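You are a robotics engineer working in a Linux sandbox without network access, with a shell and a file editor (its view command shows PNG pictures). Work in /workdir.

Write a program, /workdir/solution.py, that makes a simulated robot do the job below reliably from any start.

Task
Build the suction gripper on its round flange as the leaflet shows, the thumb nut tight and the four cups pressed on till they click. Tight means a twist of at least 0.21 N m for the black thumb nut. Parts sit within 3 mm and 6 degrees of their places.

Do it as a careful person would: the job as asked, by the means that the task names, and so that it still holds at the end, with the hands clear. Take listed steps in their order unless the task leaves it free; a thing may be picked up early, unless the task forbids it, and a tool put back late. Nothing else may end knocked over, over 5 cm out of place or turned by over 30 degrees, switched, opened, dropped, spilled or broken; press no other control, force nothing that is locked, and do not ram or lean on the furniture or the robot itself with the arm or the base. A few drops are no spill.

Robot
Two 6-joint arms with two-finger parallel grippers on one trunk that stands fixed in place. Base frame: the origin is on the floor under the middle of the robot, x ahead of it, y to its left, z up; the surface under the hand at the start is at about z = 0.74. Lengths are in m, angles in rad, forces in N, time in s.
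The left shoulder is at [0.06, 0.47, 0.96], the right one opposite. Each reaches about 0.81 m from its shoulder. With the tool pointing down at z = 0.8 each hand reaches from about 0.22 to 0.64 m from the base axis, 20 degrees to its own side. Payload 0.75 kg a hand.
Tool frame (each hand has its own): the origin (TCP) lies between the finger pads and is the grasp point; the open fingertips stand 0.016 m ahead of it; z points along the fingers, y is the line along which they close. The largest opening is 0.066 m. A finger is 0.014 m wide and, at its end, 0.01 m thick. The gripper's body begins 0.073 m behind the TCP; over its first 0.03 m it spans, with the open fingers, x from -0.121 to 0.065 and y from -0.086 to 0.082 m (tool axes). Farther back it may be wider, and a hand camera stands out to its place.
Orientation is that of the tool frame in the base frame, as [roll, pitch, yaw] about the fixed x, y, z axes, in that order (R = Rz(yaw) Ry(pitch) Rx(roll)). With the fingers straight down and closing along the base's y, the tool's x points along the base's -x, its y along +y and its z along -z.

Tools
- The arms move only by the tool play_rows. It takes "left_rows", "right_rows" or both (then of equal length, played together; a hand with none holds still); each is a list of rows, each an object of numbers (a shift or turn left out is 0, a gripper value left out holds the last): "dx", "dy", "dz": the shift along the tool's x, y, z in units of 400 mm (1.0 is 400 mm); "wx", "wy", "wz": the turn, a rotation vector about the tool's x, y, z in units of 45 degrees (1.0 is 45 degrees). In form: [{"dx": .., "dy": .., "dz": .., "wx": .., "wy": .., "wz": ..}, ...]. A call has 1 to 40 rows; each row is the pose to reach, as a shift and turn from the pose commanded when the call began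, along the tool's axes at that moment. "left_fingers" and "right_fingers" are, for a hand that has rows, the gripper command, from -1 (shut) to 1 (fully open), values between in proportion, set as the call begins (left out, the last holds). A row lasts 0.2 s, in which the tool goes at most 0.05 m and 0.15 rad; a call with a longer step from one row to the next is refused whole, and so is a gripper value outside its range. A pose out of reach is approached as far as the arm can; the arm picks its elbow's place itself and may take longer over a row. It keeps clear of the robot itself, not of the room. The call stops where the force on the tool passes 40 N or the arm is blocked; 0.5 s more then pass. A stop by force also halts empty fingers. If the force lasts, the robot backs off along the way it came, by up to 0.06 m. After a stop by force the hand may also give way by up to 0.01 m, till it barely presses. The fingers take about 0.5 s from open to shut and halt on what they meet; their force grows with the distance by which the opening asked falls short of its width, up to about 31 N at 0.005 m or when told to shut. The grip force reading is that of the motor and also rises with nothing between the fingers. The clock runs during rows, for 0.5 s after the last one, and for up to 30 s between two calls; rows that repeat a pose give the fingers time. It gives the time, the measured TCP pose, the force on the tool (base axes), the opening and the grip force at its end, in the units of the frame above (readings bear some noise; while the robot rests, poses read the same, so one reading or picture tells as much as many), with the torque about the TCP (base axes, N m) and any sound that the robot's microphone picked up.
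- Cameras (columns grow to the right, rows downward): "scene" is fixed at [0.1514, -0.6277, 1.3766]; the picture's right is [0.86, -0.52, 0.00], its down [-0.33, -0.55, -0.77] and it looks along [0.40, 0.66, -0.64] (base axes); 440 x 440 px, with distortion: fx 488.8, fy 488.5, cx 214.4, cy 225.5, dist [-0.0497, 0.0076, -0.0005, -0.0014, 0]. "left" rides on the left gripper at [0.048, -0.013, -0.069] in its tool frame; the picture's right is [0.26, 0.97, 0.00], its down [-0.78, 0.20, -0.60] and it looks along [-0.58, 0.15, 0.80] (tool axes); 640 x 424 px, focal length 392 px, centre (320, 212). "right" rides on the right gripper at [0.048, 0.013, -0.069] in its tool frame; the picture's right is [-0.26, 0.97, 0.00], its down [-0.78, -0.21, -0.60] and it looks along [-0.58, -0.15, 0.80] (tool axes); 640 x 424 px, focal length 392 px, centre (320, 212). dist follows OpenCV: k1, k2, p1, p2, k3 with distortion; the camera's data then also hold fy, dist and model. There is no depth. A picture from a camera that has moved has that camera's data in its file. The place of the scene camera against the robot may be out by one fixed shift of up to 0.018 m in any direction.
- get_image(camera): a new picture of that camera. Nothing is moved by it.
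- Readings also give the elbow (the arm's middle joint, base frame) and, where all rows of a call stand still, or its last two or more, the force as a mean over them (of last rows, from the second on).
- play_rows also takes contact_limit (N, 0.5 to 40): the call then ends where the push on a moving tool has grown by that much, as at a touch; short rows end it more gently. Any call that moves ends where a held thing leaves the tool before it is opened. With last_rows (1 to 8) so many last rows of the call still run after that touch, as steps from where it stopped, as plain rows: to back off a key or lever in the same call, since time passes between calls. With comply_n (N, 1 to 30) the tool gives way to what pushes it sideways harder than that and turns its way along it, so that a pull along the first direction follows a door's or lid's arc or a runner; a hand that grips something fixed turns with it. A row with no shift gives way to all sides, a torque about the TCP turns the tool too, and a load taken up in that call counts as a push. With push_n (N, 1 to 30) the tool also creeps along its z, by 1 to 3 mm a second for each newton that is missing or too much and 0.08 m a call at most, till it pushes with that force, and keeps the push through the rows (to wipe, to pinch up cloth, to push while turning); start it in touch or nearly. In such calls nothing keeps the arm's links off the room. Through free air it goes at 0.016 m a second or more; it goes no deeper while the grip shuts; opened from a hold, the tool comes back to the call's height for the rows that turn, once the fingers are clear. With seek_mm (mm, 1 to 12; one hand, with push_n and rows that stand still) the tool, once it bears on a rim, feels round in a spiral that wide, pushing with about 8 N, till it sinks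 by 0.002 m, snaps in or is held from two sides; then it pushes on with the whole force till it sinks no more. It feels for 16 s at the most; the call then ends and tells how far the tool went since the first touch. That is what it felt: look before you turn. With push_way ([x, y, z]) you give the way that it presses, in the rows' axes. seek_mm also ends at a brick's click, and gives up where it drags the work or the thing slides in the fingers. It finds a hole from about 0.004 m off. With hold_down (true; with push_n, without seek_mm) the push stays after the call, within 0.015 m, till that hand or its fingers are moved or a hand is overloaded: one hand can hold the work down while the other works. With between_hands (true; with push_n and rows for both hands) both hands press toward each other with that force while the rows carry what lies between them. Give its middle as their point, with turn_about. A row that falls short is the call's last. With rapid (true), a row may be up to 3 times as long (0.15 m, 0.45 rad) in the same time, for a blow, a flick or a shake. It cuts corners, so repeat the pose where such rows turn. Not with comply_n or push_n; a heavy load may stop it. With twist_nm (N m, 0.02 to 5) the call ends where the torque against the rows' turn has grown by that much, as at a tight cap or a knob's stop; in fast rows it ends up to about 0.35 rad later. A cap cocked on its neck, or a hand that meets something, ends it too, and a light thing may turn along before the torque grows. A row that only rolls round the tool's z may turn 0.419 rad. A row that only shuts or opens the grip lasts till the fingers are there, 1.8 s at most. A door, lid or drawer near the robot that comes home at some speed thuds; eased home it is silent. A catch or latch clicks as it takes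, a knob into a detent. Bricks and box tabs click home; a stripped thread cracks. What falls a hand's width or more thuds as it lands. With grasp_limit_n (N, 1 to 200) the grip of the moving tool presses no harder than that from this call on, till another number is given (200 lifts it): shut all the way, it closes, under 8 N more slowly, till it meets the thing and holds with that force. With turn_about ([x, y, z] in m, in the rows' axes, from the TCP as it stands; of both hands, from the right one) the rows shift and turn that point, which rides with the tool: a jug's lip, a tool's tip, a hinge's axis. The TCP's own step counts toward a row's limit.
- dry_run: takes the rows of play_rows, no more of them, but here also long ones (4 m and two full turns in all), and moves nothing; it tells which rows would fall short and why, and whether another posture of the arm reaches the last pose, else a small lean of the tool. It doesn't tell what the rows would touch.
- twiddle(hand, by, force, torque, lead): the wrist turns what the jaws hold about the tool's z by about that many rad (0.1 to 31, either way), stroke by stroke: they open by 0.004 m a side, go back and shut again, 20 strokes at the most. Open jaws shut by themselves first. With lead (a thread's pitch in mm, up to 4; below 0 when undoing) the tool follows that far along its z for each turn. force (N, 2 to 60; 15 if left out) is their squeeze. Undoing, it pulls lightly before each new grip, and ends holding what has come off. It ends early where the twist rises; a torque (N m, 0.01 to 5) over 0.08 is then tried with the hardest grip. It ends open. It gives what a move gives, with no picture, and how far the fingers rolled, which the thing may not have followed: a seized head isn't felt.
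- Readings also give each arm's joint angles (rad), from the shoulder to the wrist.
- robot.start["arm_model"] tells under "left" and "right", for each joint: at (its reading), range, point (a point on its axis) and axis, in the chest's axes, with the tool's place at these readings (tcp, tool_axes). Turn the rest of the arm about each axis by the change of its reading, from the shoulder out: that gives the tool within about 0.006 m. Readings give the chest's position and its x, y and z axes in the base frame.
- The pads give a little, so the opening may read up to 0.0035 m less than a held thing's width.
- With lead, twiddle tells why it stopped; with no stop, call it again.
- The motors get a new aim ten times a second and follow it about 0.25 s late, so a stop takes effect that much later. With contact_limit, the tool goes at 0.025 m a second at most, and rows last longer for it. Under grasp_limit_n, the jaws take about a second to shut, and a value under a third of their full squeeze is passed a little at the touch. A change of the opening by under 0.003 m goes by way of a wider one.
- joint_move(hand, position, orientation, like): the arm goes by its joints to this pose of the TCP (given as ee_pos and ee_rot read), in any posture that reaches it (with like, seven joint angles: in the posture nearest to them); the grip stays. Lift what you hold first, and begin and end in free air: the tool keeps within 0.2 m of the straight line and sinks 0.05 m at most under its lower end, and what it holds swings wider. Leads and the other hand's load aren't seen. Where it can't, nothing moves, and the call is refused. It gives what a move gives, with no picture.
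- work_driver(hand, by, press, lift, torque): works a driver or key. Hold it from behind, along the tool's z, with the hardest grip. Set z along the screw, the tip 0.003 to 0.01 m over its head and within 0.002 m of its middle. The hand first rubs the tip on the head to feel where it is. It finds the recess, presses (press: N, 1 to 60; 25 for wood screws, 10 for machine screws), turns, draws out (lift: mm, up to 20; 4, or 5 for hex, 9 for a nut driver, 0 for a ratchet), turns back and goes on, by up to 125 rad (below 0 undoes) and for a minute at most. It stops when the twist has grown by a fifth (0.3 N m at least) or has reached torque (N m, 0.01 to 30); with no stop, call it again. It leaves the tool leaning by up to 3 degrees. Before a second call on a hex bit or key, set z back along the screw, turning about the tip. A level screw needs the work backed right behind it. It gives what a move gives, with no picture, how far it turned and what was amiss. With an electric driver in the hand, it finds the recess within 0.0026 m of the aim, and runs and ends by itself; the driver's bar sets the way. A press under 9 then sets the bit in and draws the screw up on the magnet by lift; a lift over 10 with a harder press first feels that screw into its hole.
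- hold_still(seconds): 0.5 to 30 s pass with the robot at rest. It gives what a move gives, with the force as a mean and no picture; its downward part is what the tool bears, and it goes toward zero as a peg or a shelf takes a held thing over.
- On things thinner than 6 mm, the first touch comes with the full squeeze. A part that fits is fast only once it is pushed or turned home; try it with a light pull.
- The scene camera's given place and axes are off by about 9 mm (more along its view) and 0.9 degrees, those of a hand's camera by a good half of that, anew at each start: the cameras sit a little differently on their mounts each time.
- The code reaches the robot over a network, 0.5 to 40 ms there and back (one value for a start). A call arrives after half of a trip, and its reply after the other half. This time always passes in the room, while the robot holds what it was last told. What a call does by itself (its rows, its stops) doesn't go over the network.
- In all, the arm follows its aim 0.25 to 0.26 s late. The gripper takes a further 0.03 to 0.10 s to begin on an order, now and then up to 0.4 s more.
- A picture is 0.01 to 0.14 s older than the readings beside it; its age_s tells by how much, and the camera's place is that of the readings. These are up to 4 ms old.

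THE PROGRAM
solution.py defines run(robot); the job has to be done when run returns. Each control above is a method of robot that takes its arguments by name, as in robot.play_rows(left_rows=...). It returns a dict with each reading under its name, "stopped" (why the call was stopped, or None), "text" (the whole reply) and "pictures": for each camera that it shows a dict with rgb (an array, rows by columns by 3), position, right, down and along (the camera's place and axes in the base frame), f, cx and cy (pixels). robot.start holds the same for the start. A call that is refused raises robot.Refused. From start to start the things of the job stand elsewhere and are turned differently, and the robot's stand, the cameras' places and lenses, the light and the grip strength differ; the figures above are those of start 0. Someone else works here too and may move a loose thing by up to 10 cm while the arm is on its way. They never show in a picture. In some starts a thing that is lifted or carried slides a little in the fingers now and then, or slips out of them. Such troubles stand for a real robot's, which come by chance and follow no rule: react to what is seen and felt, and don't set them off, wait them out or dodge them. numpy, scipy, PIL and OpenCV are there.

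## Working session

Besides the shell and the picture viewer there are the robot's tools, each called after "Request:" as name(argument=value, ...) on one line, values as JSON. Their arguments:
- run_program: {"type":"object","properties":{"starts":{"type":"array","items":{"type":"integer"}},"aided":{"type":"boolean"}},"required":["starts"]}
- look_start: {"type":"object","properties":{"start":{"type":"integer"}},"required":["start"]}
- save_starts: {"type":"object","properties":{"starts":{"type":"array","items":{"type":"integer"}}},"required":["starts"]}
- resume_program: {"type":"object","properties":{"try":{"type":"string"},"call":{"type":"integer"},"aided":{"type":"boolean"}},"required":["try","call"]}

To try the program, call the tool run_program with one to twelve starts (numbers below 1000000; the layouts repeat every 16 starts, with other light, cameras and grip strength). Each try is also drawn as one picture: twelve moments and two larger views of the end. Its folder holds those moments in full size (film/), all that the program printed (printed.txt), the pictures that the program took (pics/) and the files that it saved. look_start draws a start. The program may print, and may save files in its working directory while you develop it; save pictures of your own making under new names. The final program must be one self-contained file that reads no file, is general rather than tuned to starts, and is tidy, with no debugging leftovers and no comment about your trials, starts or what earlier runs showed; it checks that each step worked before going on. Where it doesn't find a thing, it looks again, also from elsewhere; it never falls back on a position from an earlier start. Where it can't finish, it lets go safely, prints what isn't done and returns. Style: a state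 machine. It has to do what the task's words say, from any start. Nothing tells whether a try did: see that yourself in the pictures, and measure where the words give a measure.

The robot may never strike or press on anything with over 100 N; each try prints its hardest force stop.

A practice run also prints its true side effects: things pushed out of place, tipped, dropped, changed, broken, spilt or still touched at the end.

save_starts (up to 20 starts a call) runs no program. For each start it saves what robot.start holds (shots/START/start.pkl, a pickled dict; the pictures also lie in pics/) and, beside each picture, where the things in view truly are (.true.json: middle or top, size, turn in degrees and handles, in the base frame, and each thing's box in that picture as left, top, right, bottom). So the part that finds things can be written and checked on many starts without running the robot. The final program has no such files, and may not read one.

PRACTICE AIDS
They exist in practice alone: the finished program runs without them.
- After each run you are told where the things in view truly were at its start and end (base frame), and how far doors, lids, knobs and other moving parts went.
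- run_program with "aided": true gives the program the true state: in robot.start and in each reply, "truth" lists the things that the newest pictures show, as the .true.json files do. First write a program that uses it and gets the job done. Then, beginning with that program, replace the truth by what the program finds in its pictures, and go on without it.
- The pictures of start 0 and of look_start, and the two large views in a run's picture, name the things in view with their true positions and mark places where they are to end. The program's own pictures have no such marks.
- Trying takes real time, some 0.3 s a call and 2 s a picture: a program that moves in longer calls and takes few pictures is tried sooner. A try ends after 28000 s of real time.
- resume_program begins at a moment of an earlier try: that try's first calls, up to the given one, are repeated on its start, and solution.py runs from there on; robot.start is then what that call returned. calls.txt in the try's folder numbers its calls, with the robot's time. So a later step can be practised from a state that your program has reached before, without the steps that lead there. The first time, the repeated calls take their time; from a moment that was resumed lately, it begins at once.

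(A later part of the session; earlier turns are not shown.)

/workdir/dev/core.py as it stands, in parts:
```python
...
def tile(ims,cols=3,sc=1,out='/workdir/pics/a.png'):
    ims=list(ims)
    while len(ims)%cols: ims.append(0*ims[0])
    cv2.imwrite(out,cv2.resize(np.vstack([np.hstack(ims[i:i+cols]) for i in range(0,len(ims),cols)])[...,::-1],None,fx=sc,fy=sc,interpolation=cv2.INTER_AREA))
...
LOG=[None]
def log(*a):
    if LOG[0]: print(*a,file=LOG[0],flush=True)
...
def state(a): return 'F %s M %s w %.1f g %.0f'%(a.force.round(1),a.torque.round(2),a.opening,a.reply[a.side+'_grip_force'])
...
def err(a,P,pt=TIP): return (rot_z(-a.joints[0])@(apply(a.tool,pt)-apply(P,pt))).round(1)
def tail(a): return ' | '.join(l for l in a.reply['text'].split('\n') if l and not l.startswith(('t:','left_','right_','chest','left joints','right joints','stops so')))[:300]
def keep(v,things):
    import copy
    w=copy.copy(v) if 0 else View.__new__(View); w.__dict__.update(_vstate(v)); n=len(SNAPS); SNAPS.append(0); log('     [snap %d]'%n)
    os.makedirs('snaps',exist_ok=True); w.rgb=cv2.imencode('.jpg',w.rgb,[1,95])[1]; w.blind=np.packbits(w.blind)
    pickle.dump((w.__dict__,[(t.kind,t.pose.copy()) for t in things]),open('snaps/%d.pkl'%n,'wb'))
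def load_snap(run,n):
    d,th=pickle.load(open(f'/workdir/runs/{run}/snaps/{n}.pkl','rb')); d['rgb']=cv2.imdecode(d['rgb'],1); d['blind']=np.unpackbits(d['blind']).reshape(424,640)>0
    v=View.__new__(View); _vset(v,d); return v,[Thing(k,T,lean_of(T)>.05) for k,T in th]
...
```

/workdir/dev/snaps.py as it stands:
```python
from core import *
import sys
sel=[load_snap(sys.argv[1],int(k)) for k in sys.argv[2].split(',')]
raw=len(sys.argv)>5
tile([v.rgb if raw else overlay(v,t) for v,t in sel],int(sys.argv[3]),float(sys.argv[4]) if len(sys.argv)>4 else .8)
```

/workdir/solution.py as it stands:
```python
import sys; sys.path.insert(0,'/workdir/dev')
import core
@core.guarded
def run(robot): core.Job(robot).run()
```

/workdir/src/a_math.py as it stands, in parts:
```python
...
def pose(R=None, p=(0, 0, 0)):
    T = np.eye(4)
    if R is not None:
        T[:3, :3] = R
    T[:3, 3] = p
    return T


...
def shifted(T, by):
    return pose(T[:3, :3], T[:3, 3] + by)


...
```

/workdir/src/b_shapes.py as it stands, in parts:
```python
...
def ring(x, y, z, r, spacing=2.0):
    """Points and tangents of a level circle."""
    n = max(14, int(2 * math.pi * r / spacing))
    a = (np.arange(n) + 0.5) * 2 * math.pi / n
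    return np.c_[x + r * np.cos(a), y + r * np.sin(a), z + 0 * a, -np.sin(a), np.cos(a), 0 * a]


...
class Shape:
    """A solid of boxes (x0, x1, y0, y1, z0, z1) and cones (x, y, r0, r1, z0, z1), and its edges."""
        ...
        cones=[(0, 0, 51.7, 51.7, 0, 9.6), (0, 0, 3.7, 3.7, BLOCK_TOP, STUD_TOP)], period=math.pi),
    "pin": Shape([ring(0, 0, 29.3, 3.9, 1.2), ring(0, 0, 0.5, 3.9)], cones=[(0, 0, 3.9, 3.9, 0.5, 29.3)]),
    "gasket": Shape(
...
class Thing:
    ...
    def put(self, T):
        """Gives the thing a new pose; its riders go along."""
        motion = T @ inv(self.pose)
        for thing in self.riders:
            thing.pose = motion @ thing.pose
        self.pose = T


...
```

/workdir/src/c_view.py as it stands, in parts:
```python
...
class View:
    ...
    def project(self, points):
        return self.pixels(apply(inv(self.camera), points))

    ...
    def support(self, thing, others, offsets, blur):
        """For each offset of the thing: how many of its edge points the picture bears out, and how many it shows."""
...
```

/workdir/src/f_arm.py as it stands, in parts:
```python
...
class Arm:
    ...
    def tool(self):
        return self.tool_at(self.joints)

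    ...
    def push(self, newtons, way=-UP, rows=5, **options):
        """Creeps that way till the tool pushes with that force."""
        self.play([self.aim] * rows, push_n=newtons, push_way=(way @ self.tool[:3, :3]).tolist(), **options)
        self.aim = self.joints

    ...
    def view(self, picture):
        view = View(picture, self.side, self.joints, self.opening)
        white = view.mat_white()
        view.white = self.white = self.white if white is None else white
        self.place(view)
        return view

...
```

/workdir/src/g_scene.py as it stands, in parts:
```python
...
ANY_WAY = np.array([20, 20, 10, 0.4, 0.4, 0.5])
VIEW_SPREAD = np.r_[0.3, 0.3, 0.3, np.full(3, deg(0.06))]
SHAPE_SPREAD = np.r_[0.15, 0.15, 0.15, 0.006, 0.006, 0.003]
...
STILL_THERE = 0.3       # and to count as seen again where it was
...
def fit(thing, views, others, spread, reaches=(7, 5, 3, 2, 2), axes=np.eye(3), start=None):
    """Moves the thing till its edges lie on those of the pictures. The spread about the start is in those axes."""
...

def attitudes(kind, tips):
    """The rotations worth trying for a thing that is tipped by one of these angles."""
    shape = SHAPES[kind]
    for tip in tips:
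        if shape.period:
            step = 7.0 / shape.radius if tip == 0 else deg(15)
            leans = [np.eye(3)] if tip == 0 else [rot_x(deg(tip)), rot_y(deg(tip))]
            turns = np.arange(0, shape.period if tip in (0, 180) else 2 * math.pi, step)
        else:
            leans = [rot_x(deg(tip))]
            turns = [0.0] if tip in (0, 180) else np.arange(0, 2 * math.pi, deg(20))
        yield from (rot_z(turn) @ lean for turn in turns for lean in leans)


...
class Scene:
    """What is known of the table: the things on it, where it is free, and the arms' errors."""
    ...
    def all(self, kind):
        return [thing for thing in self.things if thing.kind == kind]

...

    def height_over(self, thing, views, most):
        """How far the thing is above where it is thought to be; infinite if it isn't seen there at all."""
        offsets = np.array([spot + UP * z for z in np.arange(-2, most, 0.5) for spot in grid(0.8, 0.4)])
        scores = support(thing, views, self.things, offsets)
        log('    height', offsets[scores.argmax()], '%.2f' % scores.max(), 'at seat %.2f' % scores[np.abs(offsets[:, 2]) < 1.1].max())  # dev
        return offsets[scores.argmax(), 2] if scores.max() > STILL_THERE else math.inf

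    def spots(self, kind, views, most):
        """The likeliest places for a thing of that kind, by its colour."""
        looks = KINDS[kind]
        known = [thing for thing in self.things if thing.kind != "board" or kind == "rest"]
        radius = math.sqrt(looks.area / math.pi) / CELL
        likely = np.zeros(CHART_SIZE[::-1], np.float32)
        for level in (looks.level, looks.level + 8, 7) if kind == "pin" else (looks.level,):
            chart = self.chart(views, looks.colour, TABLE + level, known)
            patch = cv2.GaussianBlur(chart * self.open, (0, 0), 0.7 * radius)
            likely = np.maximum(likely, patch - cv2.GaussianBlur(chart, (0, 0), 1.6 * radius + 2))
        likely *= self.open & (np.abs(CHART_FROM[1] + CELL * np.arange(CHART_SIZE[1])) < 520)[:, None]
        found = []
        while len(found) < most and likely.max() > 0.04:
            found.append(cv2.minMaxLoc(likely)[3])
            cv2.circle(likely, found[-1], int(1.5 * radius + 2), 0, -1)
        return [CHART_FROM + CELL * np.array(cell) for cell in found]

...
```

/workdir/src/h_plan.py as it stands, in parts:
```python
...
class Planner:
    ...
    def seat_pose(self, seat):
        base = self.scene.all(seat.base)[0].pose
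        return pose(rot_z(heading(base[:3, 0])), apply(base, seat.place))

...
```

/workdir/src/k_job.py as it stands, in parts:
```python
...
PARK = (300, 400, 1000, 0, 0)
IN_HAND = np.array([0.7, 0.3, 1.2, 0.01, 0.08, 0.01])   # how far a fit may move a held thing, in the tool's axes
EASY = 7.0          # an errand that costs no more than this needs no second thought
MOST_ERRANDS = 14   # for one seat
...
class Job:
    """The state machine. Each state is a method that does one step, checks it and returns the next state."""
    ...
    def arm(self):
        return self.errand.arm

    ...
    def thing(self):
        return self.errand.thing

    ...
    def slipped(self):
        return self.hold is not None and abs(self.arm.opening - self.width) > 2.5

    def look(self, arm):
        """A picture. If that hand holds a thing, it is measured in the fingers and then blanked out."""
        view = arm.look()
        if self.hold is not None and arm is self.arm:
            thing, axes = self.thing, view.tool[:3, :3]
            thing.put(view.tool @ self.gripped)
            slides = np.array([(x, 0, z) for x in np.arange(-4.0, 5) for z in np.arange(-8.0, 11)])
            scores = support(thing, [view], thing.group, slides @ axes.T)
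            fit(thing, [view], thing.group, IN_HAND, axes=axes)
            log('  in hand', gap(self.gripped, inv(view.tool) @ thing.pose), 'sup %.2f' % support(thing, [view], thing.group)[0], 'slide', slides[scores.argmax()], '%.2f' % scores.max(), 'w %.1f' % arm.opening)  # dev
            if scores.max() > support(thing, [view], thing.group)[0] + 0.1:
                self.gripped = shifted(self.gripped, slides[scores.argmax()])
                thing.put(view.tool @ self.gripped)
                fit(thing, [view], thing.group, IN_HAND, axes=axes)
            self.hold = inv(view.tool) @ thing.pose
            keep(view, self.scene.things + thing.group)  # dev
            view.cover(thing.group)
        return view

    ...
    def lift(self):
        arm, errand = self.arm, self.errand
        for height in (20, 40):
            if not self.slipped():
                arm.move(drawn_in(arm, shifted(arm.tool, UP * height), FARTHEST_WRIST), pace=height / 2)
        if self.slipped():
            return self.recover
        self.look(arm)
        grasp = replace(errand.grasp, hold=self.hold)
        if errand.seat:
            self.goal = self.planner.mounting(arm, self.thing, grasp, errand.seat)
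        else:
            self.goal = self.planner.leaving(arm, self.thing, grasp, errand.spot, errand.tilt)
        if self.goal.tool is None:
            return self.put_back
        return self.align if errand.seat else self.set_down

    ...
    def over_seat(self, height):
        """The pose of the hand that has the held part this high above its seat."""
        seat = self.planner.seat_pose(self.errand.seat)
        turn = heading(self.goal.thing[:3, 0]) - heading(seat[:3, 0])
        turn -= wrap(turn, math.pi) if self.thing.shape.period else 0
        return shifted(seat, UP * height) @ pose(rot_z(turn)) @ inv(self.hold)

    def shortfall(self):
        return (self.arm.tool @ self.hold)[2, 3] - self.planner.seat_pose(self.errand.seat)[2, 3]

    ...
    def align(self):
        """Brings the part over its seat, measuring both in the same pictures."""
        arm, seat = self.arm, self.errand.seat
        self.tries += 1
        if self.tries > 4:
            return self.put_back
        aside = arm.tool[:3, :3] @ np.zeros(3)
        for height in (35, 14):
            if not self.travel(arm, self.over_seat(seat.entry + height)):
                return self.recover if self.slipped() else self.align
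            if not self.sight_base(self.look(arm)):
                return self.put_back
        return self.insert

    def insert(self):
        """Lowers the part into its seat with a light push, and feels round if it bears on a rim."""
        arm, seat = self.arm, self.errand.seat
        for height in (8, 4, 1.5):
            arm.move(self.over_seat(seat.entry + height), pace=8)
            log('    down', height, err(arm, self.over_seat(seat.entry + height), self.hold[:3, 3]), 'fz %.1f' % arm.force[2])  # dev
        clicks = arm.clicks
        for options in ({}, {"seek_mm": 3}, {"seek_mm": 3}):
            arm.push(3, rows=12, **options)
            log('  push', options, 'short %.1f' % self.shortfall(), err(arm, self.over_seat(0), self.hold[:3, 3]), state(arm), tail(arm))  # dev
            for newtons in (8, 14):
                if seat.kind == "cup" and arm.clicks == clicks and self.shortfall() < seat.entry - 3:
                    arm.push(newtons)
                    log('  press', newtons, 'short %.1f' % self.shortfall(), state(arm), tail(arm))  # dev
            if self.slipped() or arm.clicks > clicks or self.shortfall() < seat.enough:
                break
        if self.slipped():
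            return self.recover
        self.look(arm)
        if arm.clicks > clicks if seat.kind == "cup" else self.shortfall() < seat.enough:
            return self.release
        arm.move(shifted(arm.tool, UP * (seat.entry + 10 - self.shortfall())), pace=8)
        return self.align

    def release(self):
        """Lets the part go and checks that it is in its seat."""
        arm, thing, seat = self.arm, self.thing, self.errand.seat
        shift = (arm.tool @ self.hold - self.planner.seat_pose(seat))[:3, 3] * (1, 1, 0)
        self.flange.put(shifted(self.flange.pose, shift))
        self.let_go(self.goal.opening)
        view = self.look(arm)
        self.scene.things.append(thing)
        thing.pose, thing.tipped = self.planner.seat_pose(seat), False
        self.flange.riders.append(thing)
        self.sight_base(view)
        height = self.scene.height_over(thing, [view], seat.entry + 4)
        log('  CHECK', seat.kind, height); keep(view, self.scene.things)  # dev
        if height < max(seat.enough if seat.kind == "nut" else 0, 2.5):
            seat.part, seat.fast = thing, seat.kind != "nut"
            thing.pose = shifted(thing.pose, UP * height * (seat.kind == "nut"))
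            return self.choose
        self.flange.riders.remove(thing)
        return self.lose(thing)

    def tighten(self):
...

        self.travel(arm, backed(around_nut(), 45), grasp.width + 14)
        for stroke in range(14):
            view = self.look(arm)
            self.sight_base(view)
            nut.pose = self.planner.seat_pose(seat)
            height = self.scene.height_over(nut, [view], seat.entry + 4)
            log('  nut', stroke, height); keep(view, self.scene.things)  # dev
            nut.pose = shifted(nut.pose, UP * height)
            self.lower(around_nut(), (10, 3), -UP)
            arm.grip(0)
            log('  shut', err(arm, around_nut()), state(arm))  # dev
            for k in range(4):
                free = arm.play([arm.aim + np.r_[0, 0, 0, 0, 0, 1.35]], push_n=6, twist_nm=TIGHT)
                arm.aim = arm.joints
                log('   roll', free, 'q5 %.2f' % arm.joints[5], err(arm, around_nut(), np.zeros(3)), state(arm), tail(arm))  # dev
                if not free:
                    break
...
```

```bash
cd /workdir/runs/017_start18; grep -v snap log.txt | cut -c1-220
```

```text
== survey 0 t 0
   board [ 426.8 -174.9  748.5] lean 0
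   flange [361.   46.8 776.9] lean 0
   frame [466.7 257.6 757.7] lean 0
   gasket [299.2 281.9 742. ] lean 0
   cup [532.2  30.6 753.6] lean 0
   cup [ 439.8 -332.4  753.7] lean 0
   cup [ 362.8 -346.9  753.8] lean 0
   cup [ 545.2 -181.6  753.8] lean 0
   rest [318.5 200.8 746.7] lean 0
   nut [ 284.4 -270.2  747.6] lean 0
   washer [510.9  87.  742.1] lean 0
   pin [324.8 138.8 754.7] lean 0
   pin [239.6  43.8 754.7] lean 0
== choose 31 t 71
  errand l pin    (324,138) cost 0.2 take 0.1 lean 0 open 16 slant 0 -> seat
== approach 31 t 71
  seen True [ 0.2 -0.1 -0. ] sup 0.44
  seen True [-0.1 -0.  -0. ] sup 0.37
== grasp 36 t 104
    down 10 [ 0.3  0.2 -0.5] fz 1.2
    down 3 [-0.8 -0.  -0.5] fz 1.6
    down 0 [-1.1  0.2 -0.7] fz 2.0
  shut [-1.3  0.3 -0.3] F [-1.9  2.5  0.6] M [-0.1  -0.05  0.03] w 6.8 g 33
== lift 41 t 110
  in hand [-0.059  0.058  0.096 -0.002 -0.007 -0.   ] sup 0.21 slide [ 1.  0. -1.] 0.21 w 6.8
== align 44 t 112
  in hand [-0.075  0.064 -0.43  -0.001 -0.013 -0.   ] sup 0.28 slide [-1.  0.  2.] 0.29 w 6.8
  flange True [-0.27  -0.237 -0.093  0.002] sup 0.82
  in hand [ 0.036  0.036 -0.413 -0.    -0.009 -0.   ] sup 0.41 slide [ 1.  0. 10.] 0.48 w 6.8
  flange True [ 0.149  0.335 -0.171 -0.001] sup 0.77
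== insert 49 t 122
    down 8 [-1.4 -0.2 -1.5] fz 1.8
    down 4 [-1.2 -0.4 -0.7] fz 0.6
    down 1.5 [ 2.1 -0.3  0.7] fz 1.1
  push {} short 14.4 [ 4.3 -0.2 14.4] F [-1.4  0.4  4.5] M [-0.14 -0.09  0.  ] w 6.8 g 33 
  push {'seek_mm': 3} short 14.3 [-0.8 -6.4 14.3] F [ 0.4 -4.4  5.1] M [-0.12 -0.09 -0.03] w 6.8 g 33 the left tool went since the first touch: [-0.0081, 0.001, 0.0]
  push {'seek_mm': 3} short 0.2 [ 0.6 -0.6  0.2] F [ 0.3 -0.6  3.5] M [ 0.13  0.01 -0.01] w 6.8 g 33 the left tool went since the first touch: [0.0059, 0.0011, -0.014] | stopped in row 12 (left hand): it sank and bears a
  in hand [-0.038  0.017 -0.424 -0.    -0.011 -0.   ] sup 0.44 slide [-1.  0.  2.] 0.44 w 6.8
== release 56 t 148
  flange True [0.203 0.37  0.03  0.003] sup 0.69
    height [ 0.4 -0.4 -2. ] 0.38 at seat 0.37
  CHECK pin -2.0
== choose 61 t 153
  errand l pin    (239,43) cost 0.4 take 0.2 lean 7 open 16 slant 7 -> seat
== approach 61 t 153
  seen True [0.  0.1 0. ] sup 0.55
  seen True [-0.5 -0.2  0. ] sup 0.56
== grasp 65 t 159
    down 10 [-0.3 -1.   1.2] fz 2.0
    down 3 [-0.2 -0.6  0.2] fz 1.7
    down 0 [1.6 0.8 0.8] fz 1.4
  shut [0.2 1.6 1. ] F [ 0.7 -2.   3. ] M [ 0.08  0.   -0.05] w 6.7 g 33
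== lift 70 t 165
  in hand [ 0.322 -0.015  0.101  0.002 -0.014 -0.   ] sup 0.36 slide [1. 0. 0.] 0.35 w 6.7
== align 73 t 167
  in hand [ 0.173  0.048 -0.133 -0.    -0.025  0.   ] sup 0.47 slide [0. 0. 2.] 0.52 w 6.7
  flange True [ 0.111 -0.175 -0.074  0.002] sup 0.87
  in hand [ 0.359  0.042  0.06   0.     0.048 -0.   ] sup 0.39 slide [3. 0. 7.] 0.53 w 6.7
  flange True [-0.162  0.006 -0.144 -0.004] sup 0.81
== insert 77 t 172
    down 8 [-1.4  0.9 -4.3] fz -1.5
    down 4 [-1.2 -0.8  0.1] fz -0.8
    down 1.5 [ 0.5 -0.5  0.1] fz 0.6
  push {} short 6.4 [ 3.1 -0.7  6.4] F [-0.3  0.   7.8] M [-0.03 -0.03  0.04] w 6.7 g 33 
  push {'seek_mm': 3} short -7.8 [ 0.7  0.1 -7.8] F [0.2 1.2 3.7] M [-0.04 -0.05  0.02] w 6.8 g 33 the left tool went since the first touch: [-0.0007, 0.0015, -0.0143] | stopped in row 12 (left hand): it sank and bears a
  in hand [-0.341 -0.004 -0.14   0.001 -0.013 -0.   ] sup -0.07 slide [-4.  0. -4.] 0.18 w 6.8
== release 83 t 193
  flange True [ 1.585  3.237 -0.04  -0.004] sup 0.86
    height [ 0.4 -0.4  0. ] 0.52 at seat 0.52
  CHECK pin 0.0
== choose 88 t 199
  errand l gasket (299,281) cost 0.5 take 0.4 lean 0 open 16 slant 0 -> seat
== approach 88 t 199
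  seen True [-0.2 -0.1  0.2] sup 0.85
  seen True [ 0.3 -0.4  0.1] sup 0.85
== grasp 93 t 208
    down 10 [0.4 0.4 1. ] fz 1.5
    down 3 [ 1.2 -0.3  0.6] fz 2.0
    down 0 [-0.9 -0.2 -0. ] fz 2.0
  shut [-0.5 -0.9 -0.2] F [ 0.3  0.  -0.1] M [ 0.01 -0.03  0.  ] w 32.7 g 33
== lift 98 t 214
  in hand [ 0.158 -0.023 -0.416  0.003  0.002 -0.001] sup 0.81 slide [0. 0. 0.] 0.65 w 32.7
== align 101 t 217
  in hand [ 0.123 -0.025 -0.048 -0.    -0.003 -0.001] sup 0.84 slide [0. 0. 0.] 0.67 w 32.7
  flange True [ 0.067  0.689 -0.028  0.022] sup 0.71
  in hand [ 0.1   -0.028 -0.077 -0.    -0.002 -0.001] sup 0.82 slide [0. 0. 0.] 0.66 w 32.7
  flange True [-0.438 -0.234  0.048 -0.011] sup 0.74
== insert 106 t 227
    down 8 [-0.9  0.1 -2.8] fz 1.9
    down 4 [-0.2 -0.5 -0.5] fz 0.8
    down 1.5 [-0.4 -0.4  0.1] fz -0.2
  push {} short 17.7 [ 1.8 -0.5 17.7] F [-0.2  1.   2.3] M [ 0.11  0.08 -0.01] w 32.7 g 33 
  push {'seek_mm': 3} short 0.7 [ 2.5 -0.9  0.7] F [-0.7 -0.5  1.8] M [-0.09  0.08 -0.01] w 32.7 g 33 the left tool went since the first touch: [0.0002, -0.0009, -0.0158] | stopped in row 12 (left hand): it sank and bear
  in hand [ 0.064 -0.028 -0.147  0.001 -0.004 -0.001] sup 0.52 slide [ 0.  0. -1.] 0.41 w 32.7
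== release 112 t 240
  flange True [ 0.071  0.812  0.049 -0.006] sup 0.80
    height [ 0.4 -0.4  2. ] 0.40 at seat 0.40
  CHECK gasket 2.0
== choose 117 t 245
  errand l frame  (466,257) cost 0.2 take 0.1 lean 0 open 15 slant 0 -> seat
== approach 117 t 245
  seen True [-0.  -0.  -0.1] sup 0.70
  seen True [-0.  -0.  -0.1] sup 0.69
== grasp 121 t 250
    down 10 [ 0.3 -0.4  0.5] fz 1.9
    down 3 [1.5 0.  1.8] fz 0.8
    down 0 [-0.5 -1.7 -1.2] fz 1.5
  shut [-1.4 -1.2 -1.7] F [ 1.  -0.1  2.4] M [-0.14  0.28 -0.01] w 31.6 g 33
== lift 126 t 256
  in hand [ 0.07   0.002 -0.405 -0.     0.011  0.001] sup 0.71 slide [0. 0. 0.] 0.54 w 31.6
== align 129 t 259
  in hand [ 0.106 -0.013 -0.405  0.001  0.012  0.001] sup 0.74 slide [0. 0. 0.] 0.52 w 31.6
  flange True [-0.48  -0.194 -0.011 -0.019] sup 0.66
  in hand [ 0.11   0.003 -0.396  0.     0.011 -0.   ] sup 0.75 slide [0. 0. 0.] 0.57 w 31.6
  flange True [ 0.117  0.661 -0.038  0.017] sup 0.70
== insert 133 t 264
    down 8 [0.6 2.4 0.6] fz 0.9
    down 4 [-0.7 -1.3 -0.5] fz -0.2
    down 1.5 [0.9 0.6 1. ] fz 0.1
  push {} short 20.1 [ 0.9  0.6 20.1] F [ 0.7 -1.6  0.2] M [0.18 0.07 0.01] w 31.6 g 33 
  push {'seek_mm': 3} short 0.7 [4.9 8.4 0.7] F [-4.4  8.6  3.8] M [-0.19  0.05  0.01] w 31.6 g 33 the left tool went since the first touch: [0.0085, 0.0015, -0.0002]
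  in hand [ 0.105  0.053 -0.146 -0.001  0.017 -0.001] sup 0.65 slide [0. 0. 0.] 0.50 w 31.6
== release 139 t 284
  flange True [ 0.088 -1.882  0.029 -0.007] sup 0.68
    height [ 0.4 -0.4  1. ] 0.20 at seat 0.20
  CHECK frame inf
== find 144 t 288
== find 150 t 299
== find 179 t 377
== find 214 t 485
== choose 245 t 578
== finish 245 t 578
```

```bash
cd /workdir/dev; export OMP_NUM_THREADS=1 OPENBLAS_NUM_THREADS=1; grep -n snap ../runs/017_start18/log.txt | head -30 | tr -d ' ' | tr '\n' ' '; python3 snaps.py 017_start18 2,4,11,12,13,19,25,27,28 3 1
```

```text
19:[snap0] 21:[snap1] 29:[snap2] 32:[snap3] 35:[snap4] 45:[snap5] 50:[snap6] 55:[snap7] 57:[snap8] 65:[snap9] 68:[snap10] 71:[snap11] 80:[snap12] 85:[snap13] 90:[snap14] 92:[snap15] 100:[snap16] 103:[snap17] 106:[snap18] 115:[snap19] 120:[snap20] 125:[snap21] 127:[snap22] 135:[snap23] 138:[snap24] 141:[snap25] 150:[snap26] 155:[snap27] 157:[snap28] 158:[snap29] 
```

View /workdir/pics/a.png

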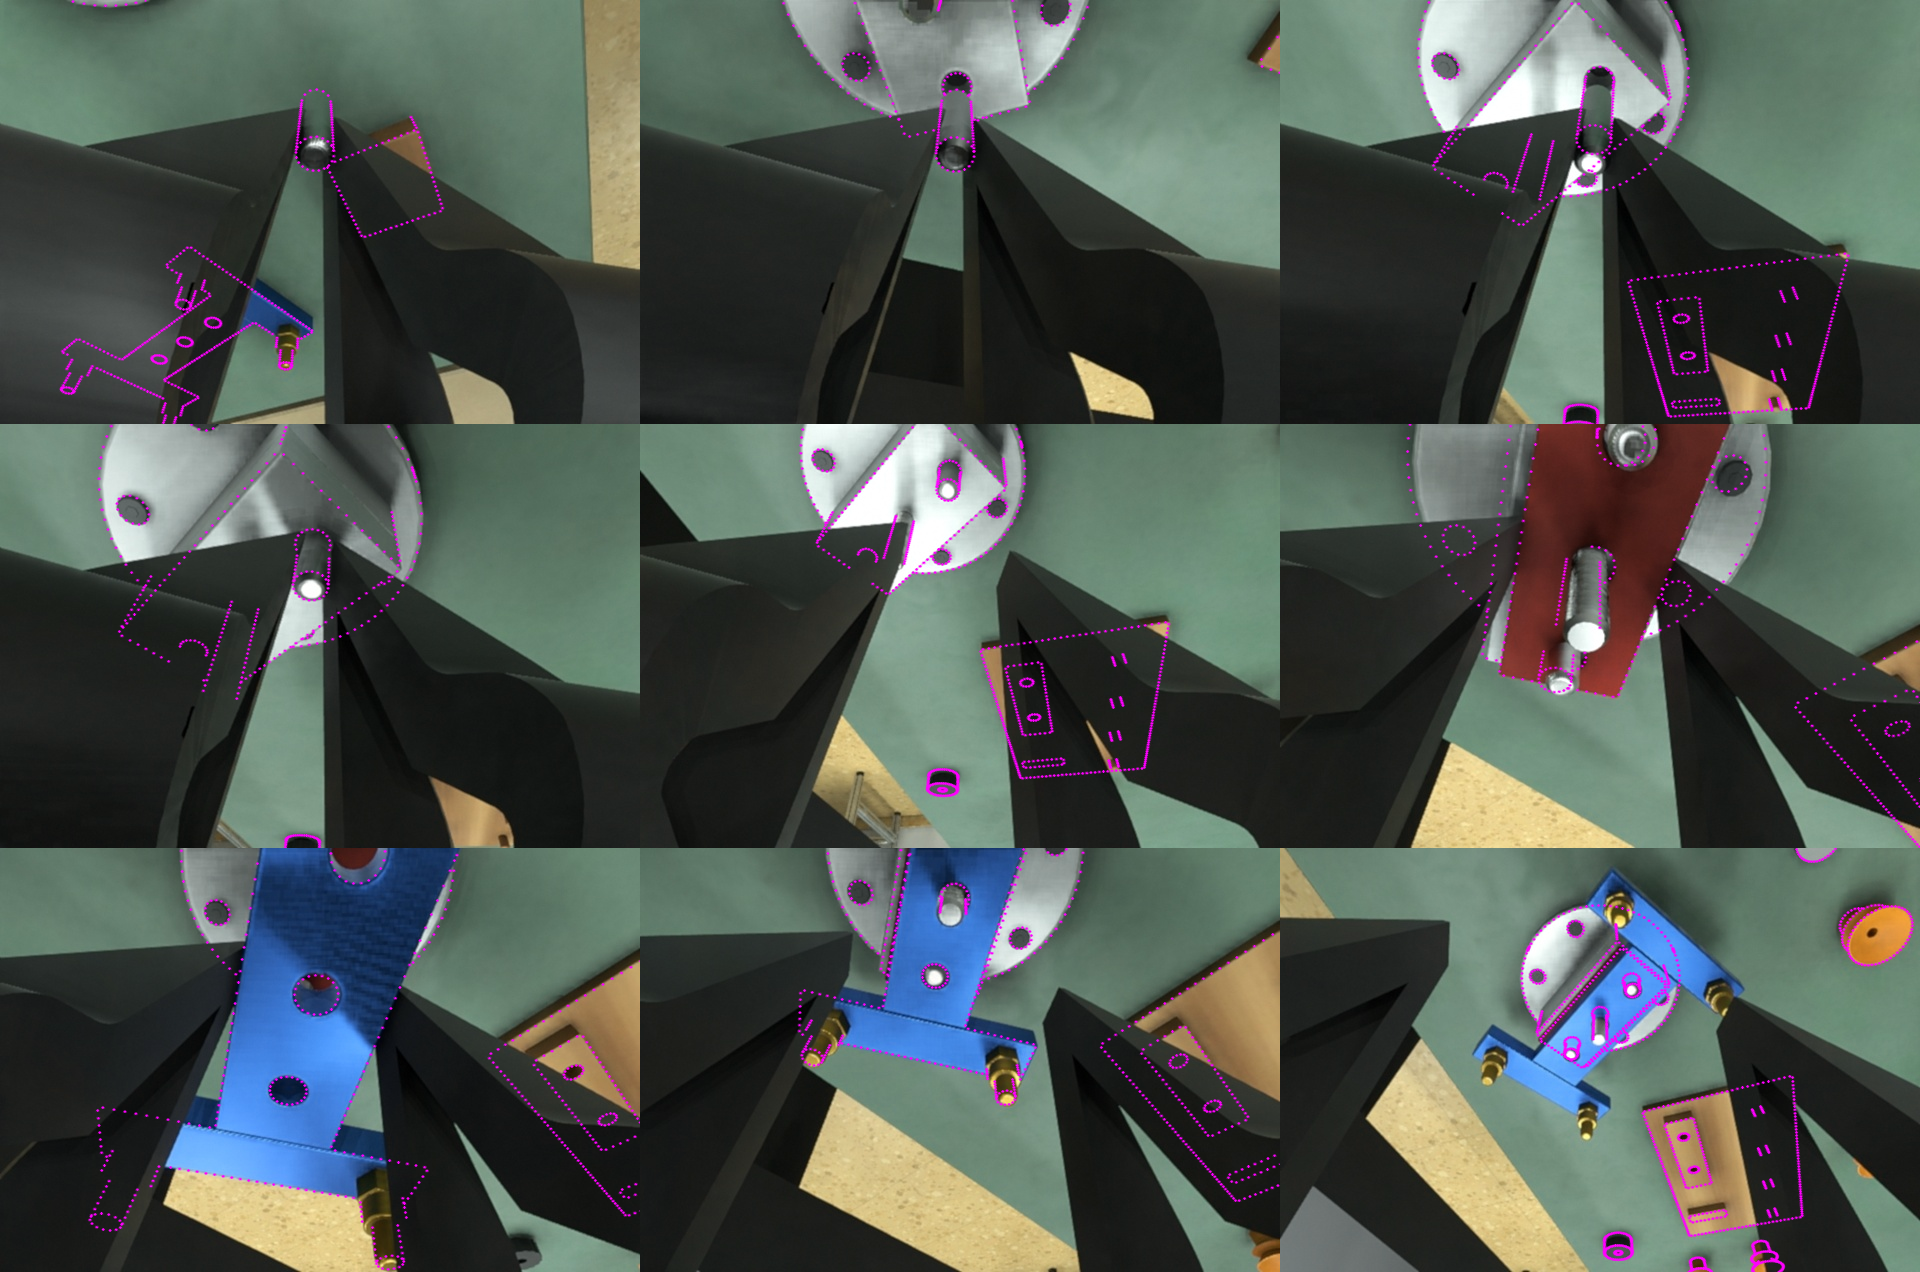

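```bash
cd /workdir/dev; export OMP_NUM_THREADS=1 OPENBLAS_NUM_THREADS=1; cat > z1.py <<'EOF'
from core import *
ims=[]
for k in (1,2,3,4,5,8,9,10,11,12):
    v,th=load_snap('017_start18',k)
    p=[t for t in th if t.kind=='pin']; p=min(p,key=lambda t:norm(t.middle-v.tool[:3,3]))
    c=v.project(p.middle).astype(int)
    ims.append(cv2.resize(v.rgb[max(c[1]-55,0):,c[0]-35:c[0]+35][:110],None,fx=4,fy=4,interpolation=cv2.INTER_CUBIC))
tile(ims,5)
EOF
python3 z1.py
```

```text
(no output)
```

View /workdir/pics/a.png

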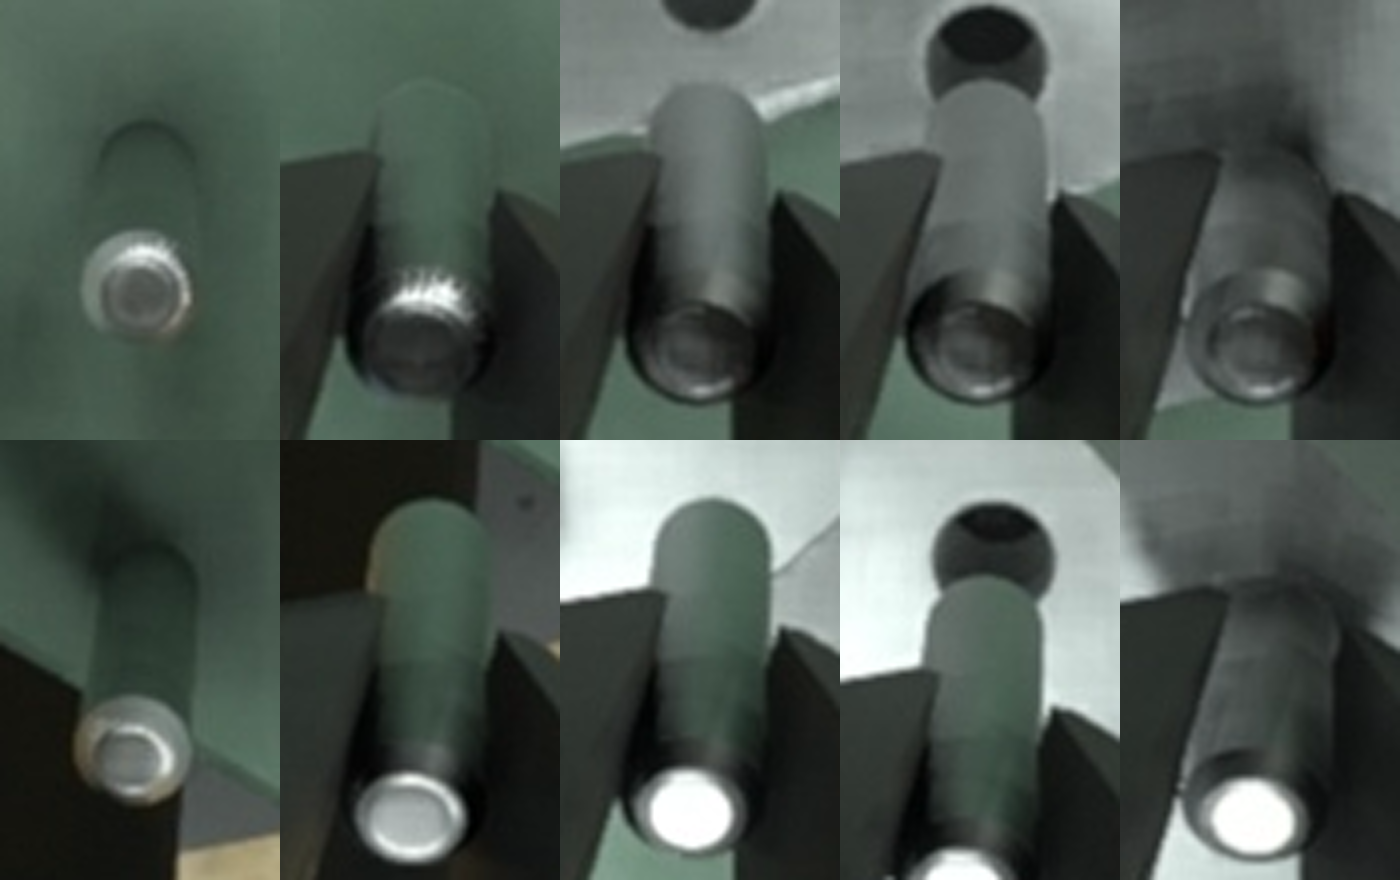

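```bash
cd /workdir/dev; export OMP_NUM_THREADS=1 OPENBLAS_NUM_THREADS=1; cat > z2.py <<'EOF'
from core import *
D=[]
for k in (0,1,2,3,4,5,6,7,8,9,10,13):
    v,th=load_snap('017_start18',k)
    p=[t for t in th if t.kind=='pin']; p=min(p,key=lambda t:norm(t.middle-v.tool[:3,3])); D.append((v,th,p,p.pose.copy()))
def tryit(sh):
    SHAPES['pin']=sh; out=[];d=[]
    for v,th,p,T in D:
        p.pose=T; fit(p,[v],th,np.r_[2,2,.3,.01,.01,.01],(3,2,2)); out.append(support(p,[v],th)[0]); d.append((v.tool[:3,:3].T@(p.pose-T)[:3,3])[0])
    return '%.3f'%np.mean(out),np.round(out,2),np.round(d,1)
print(*tryit(SHAPES['pin']))
for zs in (27,27.5,28,28.5):
  for rt in (2.2,2.5,2.8,3.1):
    print(zs,rt,*tryit(Shape([ring(0,0,30,rt,.9),ring(0,0,zs,3.95,1.2),ring(0,0,30-zs,3.95)],cones=[(0,0,3.95,3.95,30-zs,zs),(0,0,3.95,rt,zs,30),(0,0,rt,3.95,0,30-zs)])))
EOF
python3 z2.py
```

```text
0.414 [0.44 0.36 0.23 0.29 0.43 0.32 0.34 0.55 0.57 0.37 0.46 0.62] [-0.   0.   0.  -0.   0.  -0.1 -0.1  0.   0.   0.1  0.   0.1]
27 2.2 0.376 [0.34 0.31 0.08 0.3  0.38 0.19 0.43 0.56 0.59 0.29 0.44 0.61] [ 0.3  0.4  0.3  0.5  0.4  0.1 -0.1 -0.3 -0.4  0.4  0.  -0. ]
27 2.5 0.358 [0.33 0.3  0.03 0.18 0.26 0.2  0.44 0.57 0.57 0.34 0.47 0.61] [ 0.4  0.5  0.1  0.5  0.5 -0.1  0.  -0.3 -0.3  0.5  0.1  0. ]
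27 2.8 0.387 [0.36 0.33 0.17 0.16 0.29 0.26 0.46 0.56 0.58 0.39 0.48 0.61] [ 0.3  0.5  0.1  0.3  0.2 -0.2 -0.1 -0.3 -0.3  0.   0.3  0. ]
27 3.1 0.374 [0.38 0.33 0.22 0.16 0.22 0.17 0.45 0.59 0.59 0.34 0.41 0.64] [ 0.4  0.5  0.2  0.5  0.5  0.1 -0.2 -0.3 -0.4  0.1  0.2 -0.4]
27.5 2.2 0.379 [0.36 0.34 0.06 0.29 0.36 0.14 0.44 0.52 0.56 0.33 0.52 0.63] [ 0.3  0.4  0.3  0.4  0.4 -0.1 -0.2  0.  -0.   0.6  0.3 -0. ]
27.5 2.5 0.378 [0.35 0.34 0.12 0.2  0.26 0.24 0.44 0.56 0.57 0.32 0.51 0.63] [ 0.3  0.4  0.1  0.4  0.4 -0.1 -0.1  0.   0.1  0.7  0.4  0. ]
27.5 2.8 0.392 [0.37 0.34 0.17 0.18 0.26 0.28 0.45 0.59 0.58 0.42 0.45 0.62] [ 0.2  0.4  0.1  0.4  0.3 -0.2 -0.1 -0.1  0.1  0.2  0.5  0.1]
27.5 3.1 0.375 [0.38 0.34 0.21 0.19 0.23 0.18 0.45 0.59 0.59 0.32 0.36 0.64] [ 0.3  0.4  0.2  0.5  0.5  0.1 -0.2 -0.  -0.   0.3  0.6 -0.4]
28 2.2 0.402 [0.38 0.35 0.12 0.31 0.37 0.22 0.43 0.53 0.54 0.36 0.54 0.67] [ 0.2  0.2  0.3  0.3  0.3 -0.1 -0.2  0.2  0.3  0.6  0.4 -0.3]
28 2.5 0.403 [0.37 0.37 0.13 0.24 0.29 0.31 0.43 0.56 0.57 0.35 0.55 0.67] [ 0.2  0.3  0.1  0.3  0.3 -0.1  0.   0.2  0.3  0.6  0.4 -0.1]
28 2.8 0.413 [0.36 0.35 0.21 0.22 0.26 0.37 0.48 0.59 0.6  0.36 0.47 0.67] [ 0.2  0.2  0.1  0.3  0.3 -0.1 -0.1  0.1  0.3  0.5  0.5 -0. ]
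28 3.1 0.390 [0.39 0.37 0.24 0.2  0.24 0.24 0.47 0.61 0.59 0.27 0.37 0.68] [ 0.2  0.2  0.4  0.3  0.4  0.1 -0.2  0.1  0.3  0.5  0.5 -0.4]
28.5 2.2 0.425 [0.39 0.38 0.18 0.31 0.39 0.3  0.42 0.55 0.55 0.38 0.56 0.68] [ 0.1  0.2  0.3  0.2  0.2  0.  -0.2  0.1  0.2  0.4  0.3 -0.2]
28.5 2.5 0.418 [0.37 0.38 0.13 0.24 0.32 0.32 0.43 0.58 0.58 0.4  0.56 0.69] [ 0.1  0.2  0.3  0.2  0.2  0.  -0.1  0.1  0.2  0.4  0.4 -0.1]
28.5 2.8 0.445 [0.38 0.37 0.26 0.25 0.33 0.42 0.44 0.6  0.61 0.45 0.54 0.69] [ 0.1  0.1  0.3  0.2  0.2 -0.2 -0.2  0.1  0.2  0.4  0.4 -0.1]
28.5 3.1 0.426 [0.4  0.37 0.3  0.24 0.31 0.33 0.45 0.61 0.61 0.31 0.47 0.69] [ 0.1  0.2  0.3  0.2  0.2  0.1 -0.2  0.1  0.2  0.5  0.3 -0.3]
```

```bash
cd /workdir/dev; export OMP_NUM_THREADS=1 OPENBLAS_NUM_THREADS=1; sed -i 's/for zs in (27,27.5,28,28.5)/for zs in (28.5,28.8,29.1)/; s/for rt in (2.2,2.5,2.8,3.1)/for rt in (2.7,2.85,3.0)/' z2.py; python3 z2.py | cut -c1-82
```

```text
0.414 [0.44 0.36 0.23 0.29 0.43 0.32 0.34 0.55 0.57 0.37 0.46 0.62] [-0.   0.   0.
28.5 2.7 0.438 [0.38 0.38 0.21 0.21 0.34 0.42 0.44 0.59 0.6  0.43 0.57 0.69] [ 0.1
28.5 2.85 0.447 [0.37 0.36 0.29 0.26 0.33 0.43 0.45 0.6  0.61 0.45 0.52 0.69] [ 0.
28.5 3.0 0.424 [0.38 0.37 0.29 0.23 0.3  0.31 0.46 0.61 0.61 0.38 0.47 0.69] [ 0.1
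28.8 2.7 0.457 [0.37 0.38 0.24 0.29 0.42 0.44 0.43 0.59 0.59 0.47 0.58 0.69] [ 0.1
28.8 2.85 0.462 [0.38 0.36 0.3  0.3  0.4  0.42 0.44 0.6  0.61 0.48 0.57 0.69] [ 0.
28.8 3.0 0.447 [0.38 0.37 0.34 0.25 0.34 0.35 0.45 0.61 0.61 0.44 0.55 0.69] [ 0.1
29.1 2.7 0.462 [0.38 0.37 0.29 0.31 0.4  0.43 0.42 0.58 0.59 0.49 0.59 0.68] [ 0. 
29.1 2.85 0.464 [0.39 0.36 0.31 0.32 0.41 0.41 0.43 0.59 0.6  0.49 0.58 0.68] [ 0.
29.1 3.0 0.460 [0.38 0.36 0.36 0.31 0.38 0.37 0.43 0.61 0.6  0.48 0.57 0.68] [ 0. 
```

```bash
cd /workdir; python3 - <<'EOF'
p='src/b_shapes.py'; s=open(p).read()
s=s.replace('''    "pin": Shape([ring(0, 0, 29.3, 3.9, 1.2), ring(0, 0, 0.5, 3.9)], cones=[(0, 0, 3.9, 3.9, 0.5, 29.3)]),''',
'''    "pin": Shape([ring(0, 0, 30, 2.85, 1), ring(0, 0, 29, 3.95, 1.2), ring(0, 0, 1, 3.95), ring(0, 0, 0, 2.85)],
                 cones=[(0, 0, 2.85, 3.95, 0, 1), (0, 0, 3.95, 3.95, 1, 29), (0, 0, 3.95, 2.85, 29, 30)]),''')
open(p,'w').write(s)
p='src/g_scene.py'; s=open(p).read()
a=s.index('    def height_over('); b=s.index('    def spots(self')
s=s[:a]+'''    def height_over(self, thing, views, most):
        """How far the thing is above where it is thought to be; infinite if it isn't seen there at all."""
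        start = thing.pose
        refit(thing, views, self.things, UP * np.arange(2.0, most)[:, None], SEATED, margin=0.05)
        height, seen = thing.pose[2, 3] - start[2, 3], support(thing, views, self.things)[0] > STILL_THERE
        log('    height', gap(start, thing.pose), 'sup %.2f' % support(thing, views, self.things)[0])  # dev
        return height if seen else math.inf

'''+s[b:]
s=s.replace('''def attitudes(kind, tips):''','''def refit(thing, views, others, slides, spread, axes=np.eye(3), margin=0.15):
    """Fits the thing from where it is and from the likeliest of the slides, which has to do better by the margin.

    Returns the slide that was taken.
    """
    start, fits = thing.pose, []
    likeliest = slides[support(thing, views, others, slides @ axes.T, 2.0).argmax()]
    for slide, handicap in ((np.zeros(3), 0.0), (likeliest, margin)):
        thing.put(shifted(start, axes @ slide))
        fit(thing, views, others, spread, axes=axes)
        fits.append((support(thing, views, others)[0] - handicap, thing.pose, slide))
    log('    refit', likeliest, '%.2f %.2f' % (fits[0][0], fits[1][0] + margin))  # dev
    _, best, slide = max(fits, key=lambda entry: entry[0])
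    thing.put(best)
    return slide


def attitudes(kind, tips):''')
s=s.replace('''VIEW_SPREAD = ''','''SEATED = np.array([0.4, 0.4, 1.5, 0.01, 0.01, 0.01])
IN_HAND = np.array([0.7, 0.3, 1.2, 0.01, 0.08, 0.01])     # in the tool's axes
VIEW_SPREAD = ''')
open(p,'w').write(s)
p='src/k_job.py'; s=open(p).read()
s=s.replace('''IN_HAND = np.array([0.7, 0.3, 1.2, 0.01, 0.08, 0.01])   # how far a fit may move a held thing, in the tool's axes
''','''SLIDES = np.array([(x, 0, z) for x in np.arange(-4.0, 5) for z in np.arange(-8.0, 11)])    # of a thing in the fingers
''')
a=s.index("            thing, axes = self.thing, view.tool[:3, :3]"); b=s.index("            self.hold = inv(view.tool) @ thing.pose\n")
s=s[:a]+'''            thing = self.thing
            thing.put(view.tool @ self.gripped)
            self.gripped = shifted(self.gripped, refit(thing, [view], thing.group, SLIDES, IN_HAND, view.tool[:3, :3]))
            log('  in hand', gap(self.gripped, inv(view.tool) @ thing.pose), 'w %.1f' % arm.opening)  # dev
'''+s[b:]
s=s.replace("        aside = arm.tool[:3, :3] @ np.zeros(3)\n","")
a=s.index("        clicks = arm.clicks\n"); b=s.index("        if self.slipped():\n            return self.recover\n        self.look(arm)\n        if arm.clicks")
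s=s[:a]+'''        clicks, seeks, newtons = arm.clicks, 0, 4
        for _ in range(8):
            before = self.shortfall()
            arm.push(newtons, rows=8)
            log('  push', newtons, 'short %.1f' % self.shortfall(), err(arm, self.over_seat(0), self.hold[:3, 3]), state(arm), tail(arm))  # dev
            if self.slipped() or arm.clicks > clicks or self.shortfall() < seat.enough:
                break
            if seat.kind == "cup" and self.shortfall() < seat.entry - 3:
                newtons = min(newtons + 4, 16)
            elif before - self.shortfall() < 4:
                if seeks == 2:
                    break
                seeks += 1
                arm.push(3, seek_mm=3)
                log('  SEEK', 'short %.1f' % self.shortfall(), err(arm, self.over_seat(0), self.hold[:3, 3]), state(arm), tail(arm))  # dev
'''+s[b:]
s=s.replace('''        height = self.scene.height_over(thing, [view], seat.entry + 4)
        log('  CHECK', seat.kind, height); keep(view, self.scene.things)  # dev
        if height < max(seat.enough if seat.kind == "nut" else 0, 2.5):
            seat.part, seat.fast = thing, seat.kind != "nut"
            thing.pose = shifted(thing.pose, UP * height * (seat.kind == "nut"))
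            return self.choose
''','''        height = self.scene.height_over(thing, [view], seat.entry + 4)
        log('  CHECK', seat.kind, height); keep(view, self.scene.things)  # dev
        if height < max(seat.enough if seat.kind == "nut" else 0, 2.5):
            seat.part, seat.fast = thing, seat.kind != "nut"
            return self.choose
''')
s=s.replace('''            nut.pose = shifted(nut.pose, UP * height)
''','''            nut.pose = shifted(self.planner.seat_pose(seat), UP * min(height, 8))
''')
open(p,'w').write(s)
EOF
cd dev; export OMP_NUM_THREADS=1 OPENBLAS_NUM_THREADS=1; cat > z3.py <<'EOF'
from core import *
import core,sys
core.LOG[0]=sys.stdout
for k in (2,3,4,5,9,10):
    v,th=load_snap('017_start18',k)
    p=min([t for t in th if t.kind=='pin'],key=lambda t:norm(t.middle-v.tool[:3,3])); T=p.pose
    refit(p,[v],[p],SLIDES,IN_HAND,v.tool[:3,:3])
    for s in ((0,0,4),(2,0,-3)):
        p.pose=shifted(T,v.tool[:3,:3]@s); refit(p,[v],[p],SLIDES,IN_HAND,v.tool[:3,:3])
    if k==10: H=inv(v.tool)@T
    print()
for k in (11,12):
    v,th=load_snap('017_start18',k); p=Thing('pin',v.tool@H); refit(p,[v],[p],SLIDES,IN_HAND,v.tool[:3,:3])
for k,kind in ((6,'pin'),(13,'pin'),(20,'gasket'),(27,'frame')):
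    v,th=load_snap('017_start18',k); S=Scene({}); S.things=th; S.height_over([t for t in th if t.kind==kind][-1],[v],20)
EOF
python3 z3.py; python3 s1.py 16 21 23 26 2>&1 | tail -12 | cut -c1-250
```

```text
    refit [0. 0. 0.] 0.31 0.31
    refit [-1.  0. -2.] 0.09 0.26
    refit [-2.  0.  3.] 0.22 0.31

    refit [ 1.  0. -3.] 0.33 0.35
    refit [ 1.  0. -7.] 0.01 0.35
    refit [-1.  0.  0.] 0.11 0.35

    refit [-2.  0.  2.] 0.49 0.31
    refit [-2.  0. -2.] 0.20 0.31
    refit [-4.  0.  5.] 0.37 0.31

    refit [ 1.  0. -3.] 0.49 0.43
    refit [ 1.  0. -7.] 0.25 0.43
    refit [-1.  0.  0.] 0.40 0.43

    refit [-1.  0.  0.] 0.52 0.46
    refit [-1.  0. -4.] 0.11 0.46
    refit [-3.  0.  3.] 0.46 0.46

    refit [-1.  0.  2.] 0.59 0.60
    refit [-1.  0. -2.] 0.19 0.60
    refit [-3.  0.  5.] 0.41 0.60

    refit [-3.  0.  6.] 0.52 0.43
    refit [-3.  0.  3.] 0.33 0.37
    refit [0. 0. 2.] 0.44 0.40
    height [-0.039  0.157 -0.054  0.001  0.    -0.   ] sup 0.44
    refit [0. 0. 2.] 0.68 0.67
    height [ 0.067 -0.03  -0.109  0.    -0.    -0.   ] sup 0.68
    refit [0. 0. 2.] 0.77 0.75
    height [ 0.012 -0.241  0.84  -0.001  0.002  0.002] sup 0.77
    refit [0. 0. 2.] 0.66 0.64
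    height [ 0.003  0.008  0.787  0.002 -0.002  0.001] sup 0.66
22s 16 n=13 sc 0.9984 [-4.2 -6.4] boa 0.00 0.2|fla 0.00 0.5|fra 0.00 0.5|gas 0.00 0.0|cup 0.00 0.6|cup 0.00 0.5|cup 0.00 0.5|cup 0.00 0.3|res 0.00 0.2|nut 0.00 0.3|was 0.00 0.2|pin 0.00 0.4|pin 0.00 0.4
21s 21 n=13 sc 0.9991 [ 0.6 -2.4] boa 0.00 0.4|fla 0.00 0.2|fra 0.00 0.3|gas 0.00 0.1|cup 0.00 0.4|cup 0.00 0.3|cup 0.00 0.1|cup 0.00 0.4|res 0.00 0.1|nut 0.00 0.6|was 0.00 0.3|pin 0.00 0.1|pin 0.00 0.3
16s 23 n=13 sc 1.0001 [ 1.4 -1.5] boa 0.00 0.1|fla 0.00 0.3|fra 0.00 0.4|gas 0.00 0.2|cup 0.00 0.4|cup 0.00 0.3|cup 0.00 0.4|cup 0.00 0.2|res 0.00 0.3|nut 0.00 0.6|was 0.00 0.3|pin 0.00 0.3|pin 0.00 0.4
16s 26 n=13 sc 0.9989 [ 4.6 -4. ] boa 0.00 0.4|fla 0.00 0.4|fra 0.00 0.3|gas 0.00 0.3|cup 0.00 0.3|cup 0.00 0.5|cup 0.00 0.4|cup 0.00 0.1|res 0.00 0.2|nut 0.00 0.4|was 0.00 0.1|pin 0.00 0.2|pin 0.00 0.2
```

```bash
cd /workdir; python3 - <<'EOF'
p='src/g_scene.py'; s=open(p).read()
s=s.replace('''    likeliest = slides[support(thing, views, others, slides @ axes.T, 2.0).argmax()]
''','''    likeliest = slides[np.argmax(support(thing, views, others, slides @ axes.T, 2.0) / (1 + slides[:, 0] ** 2 / 30))]
''')
open(p,'w').write(s)
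EOF
```

```text
(no output)
```

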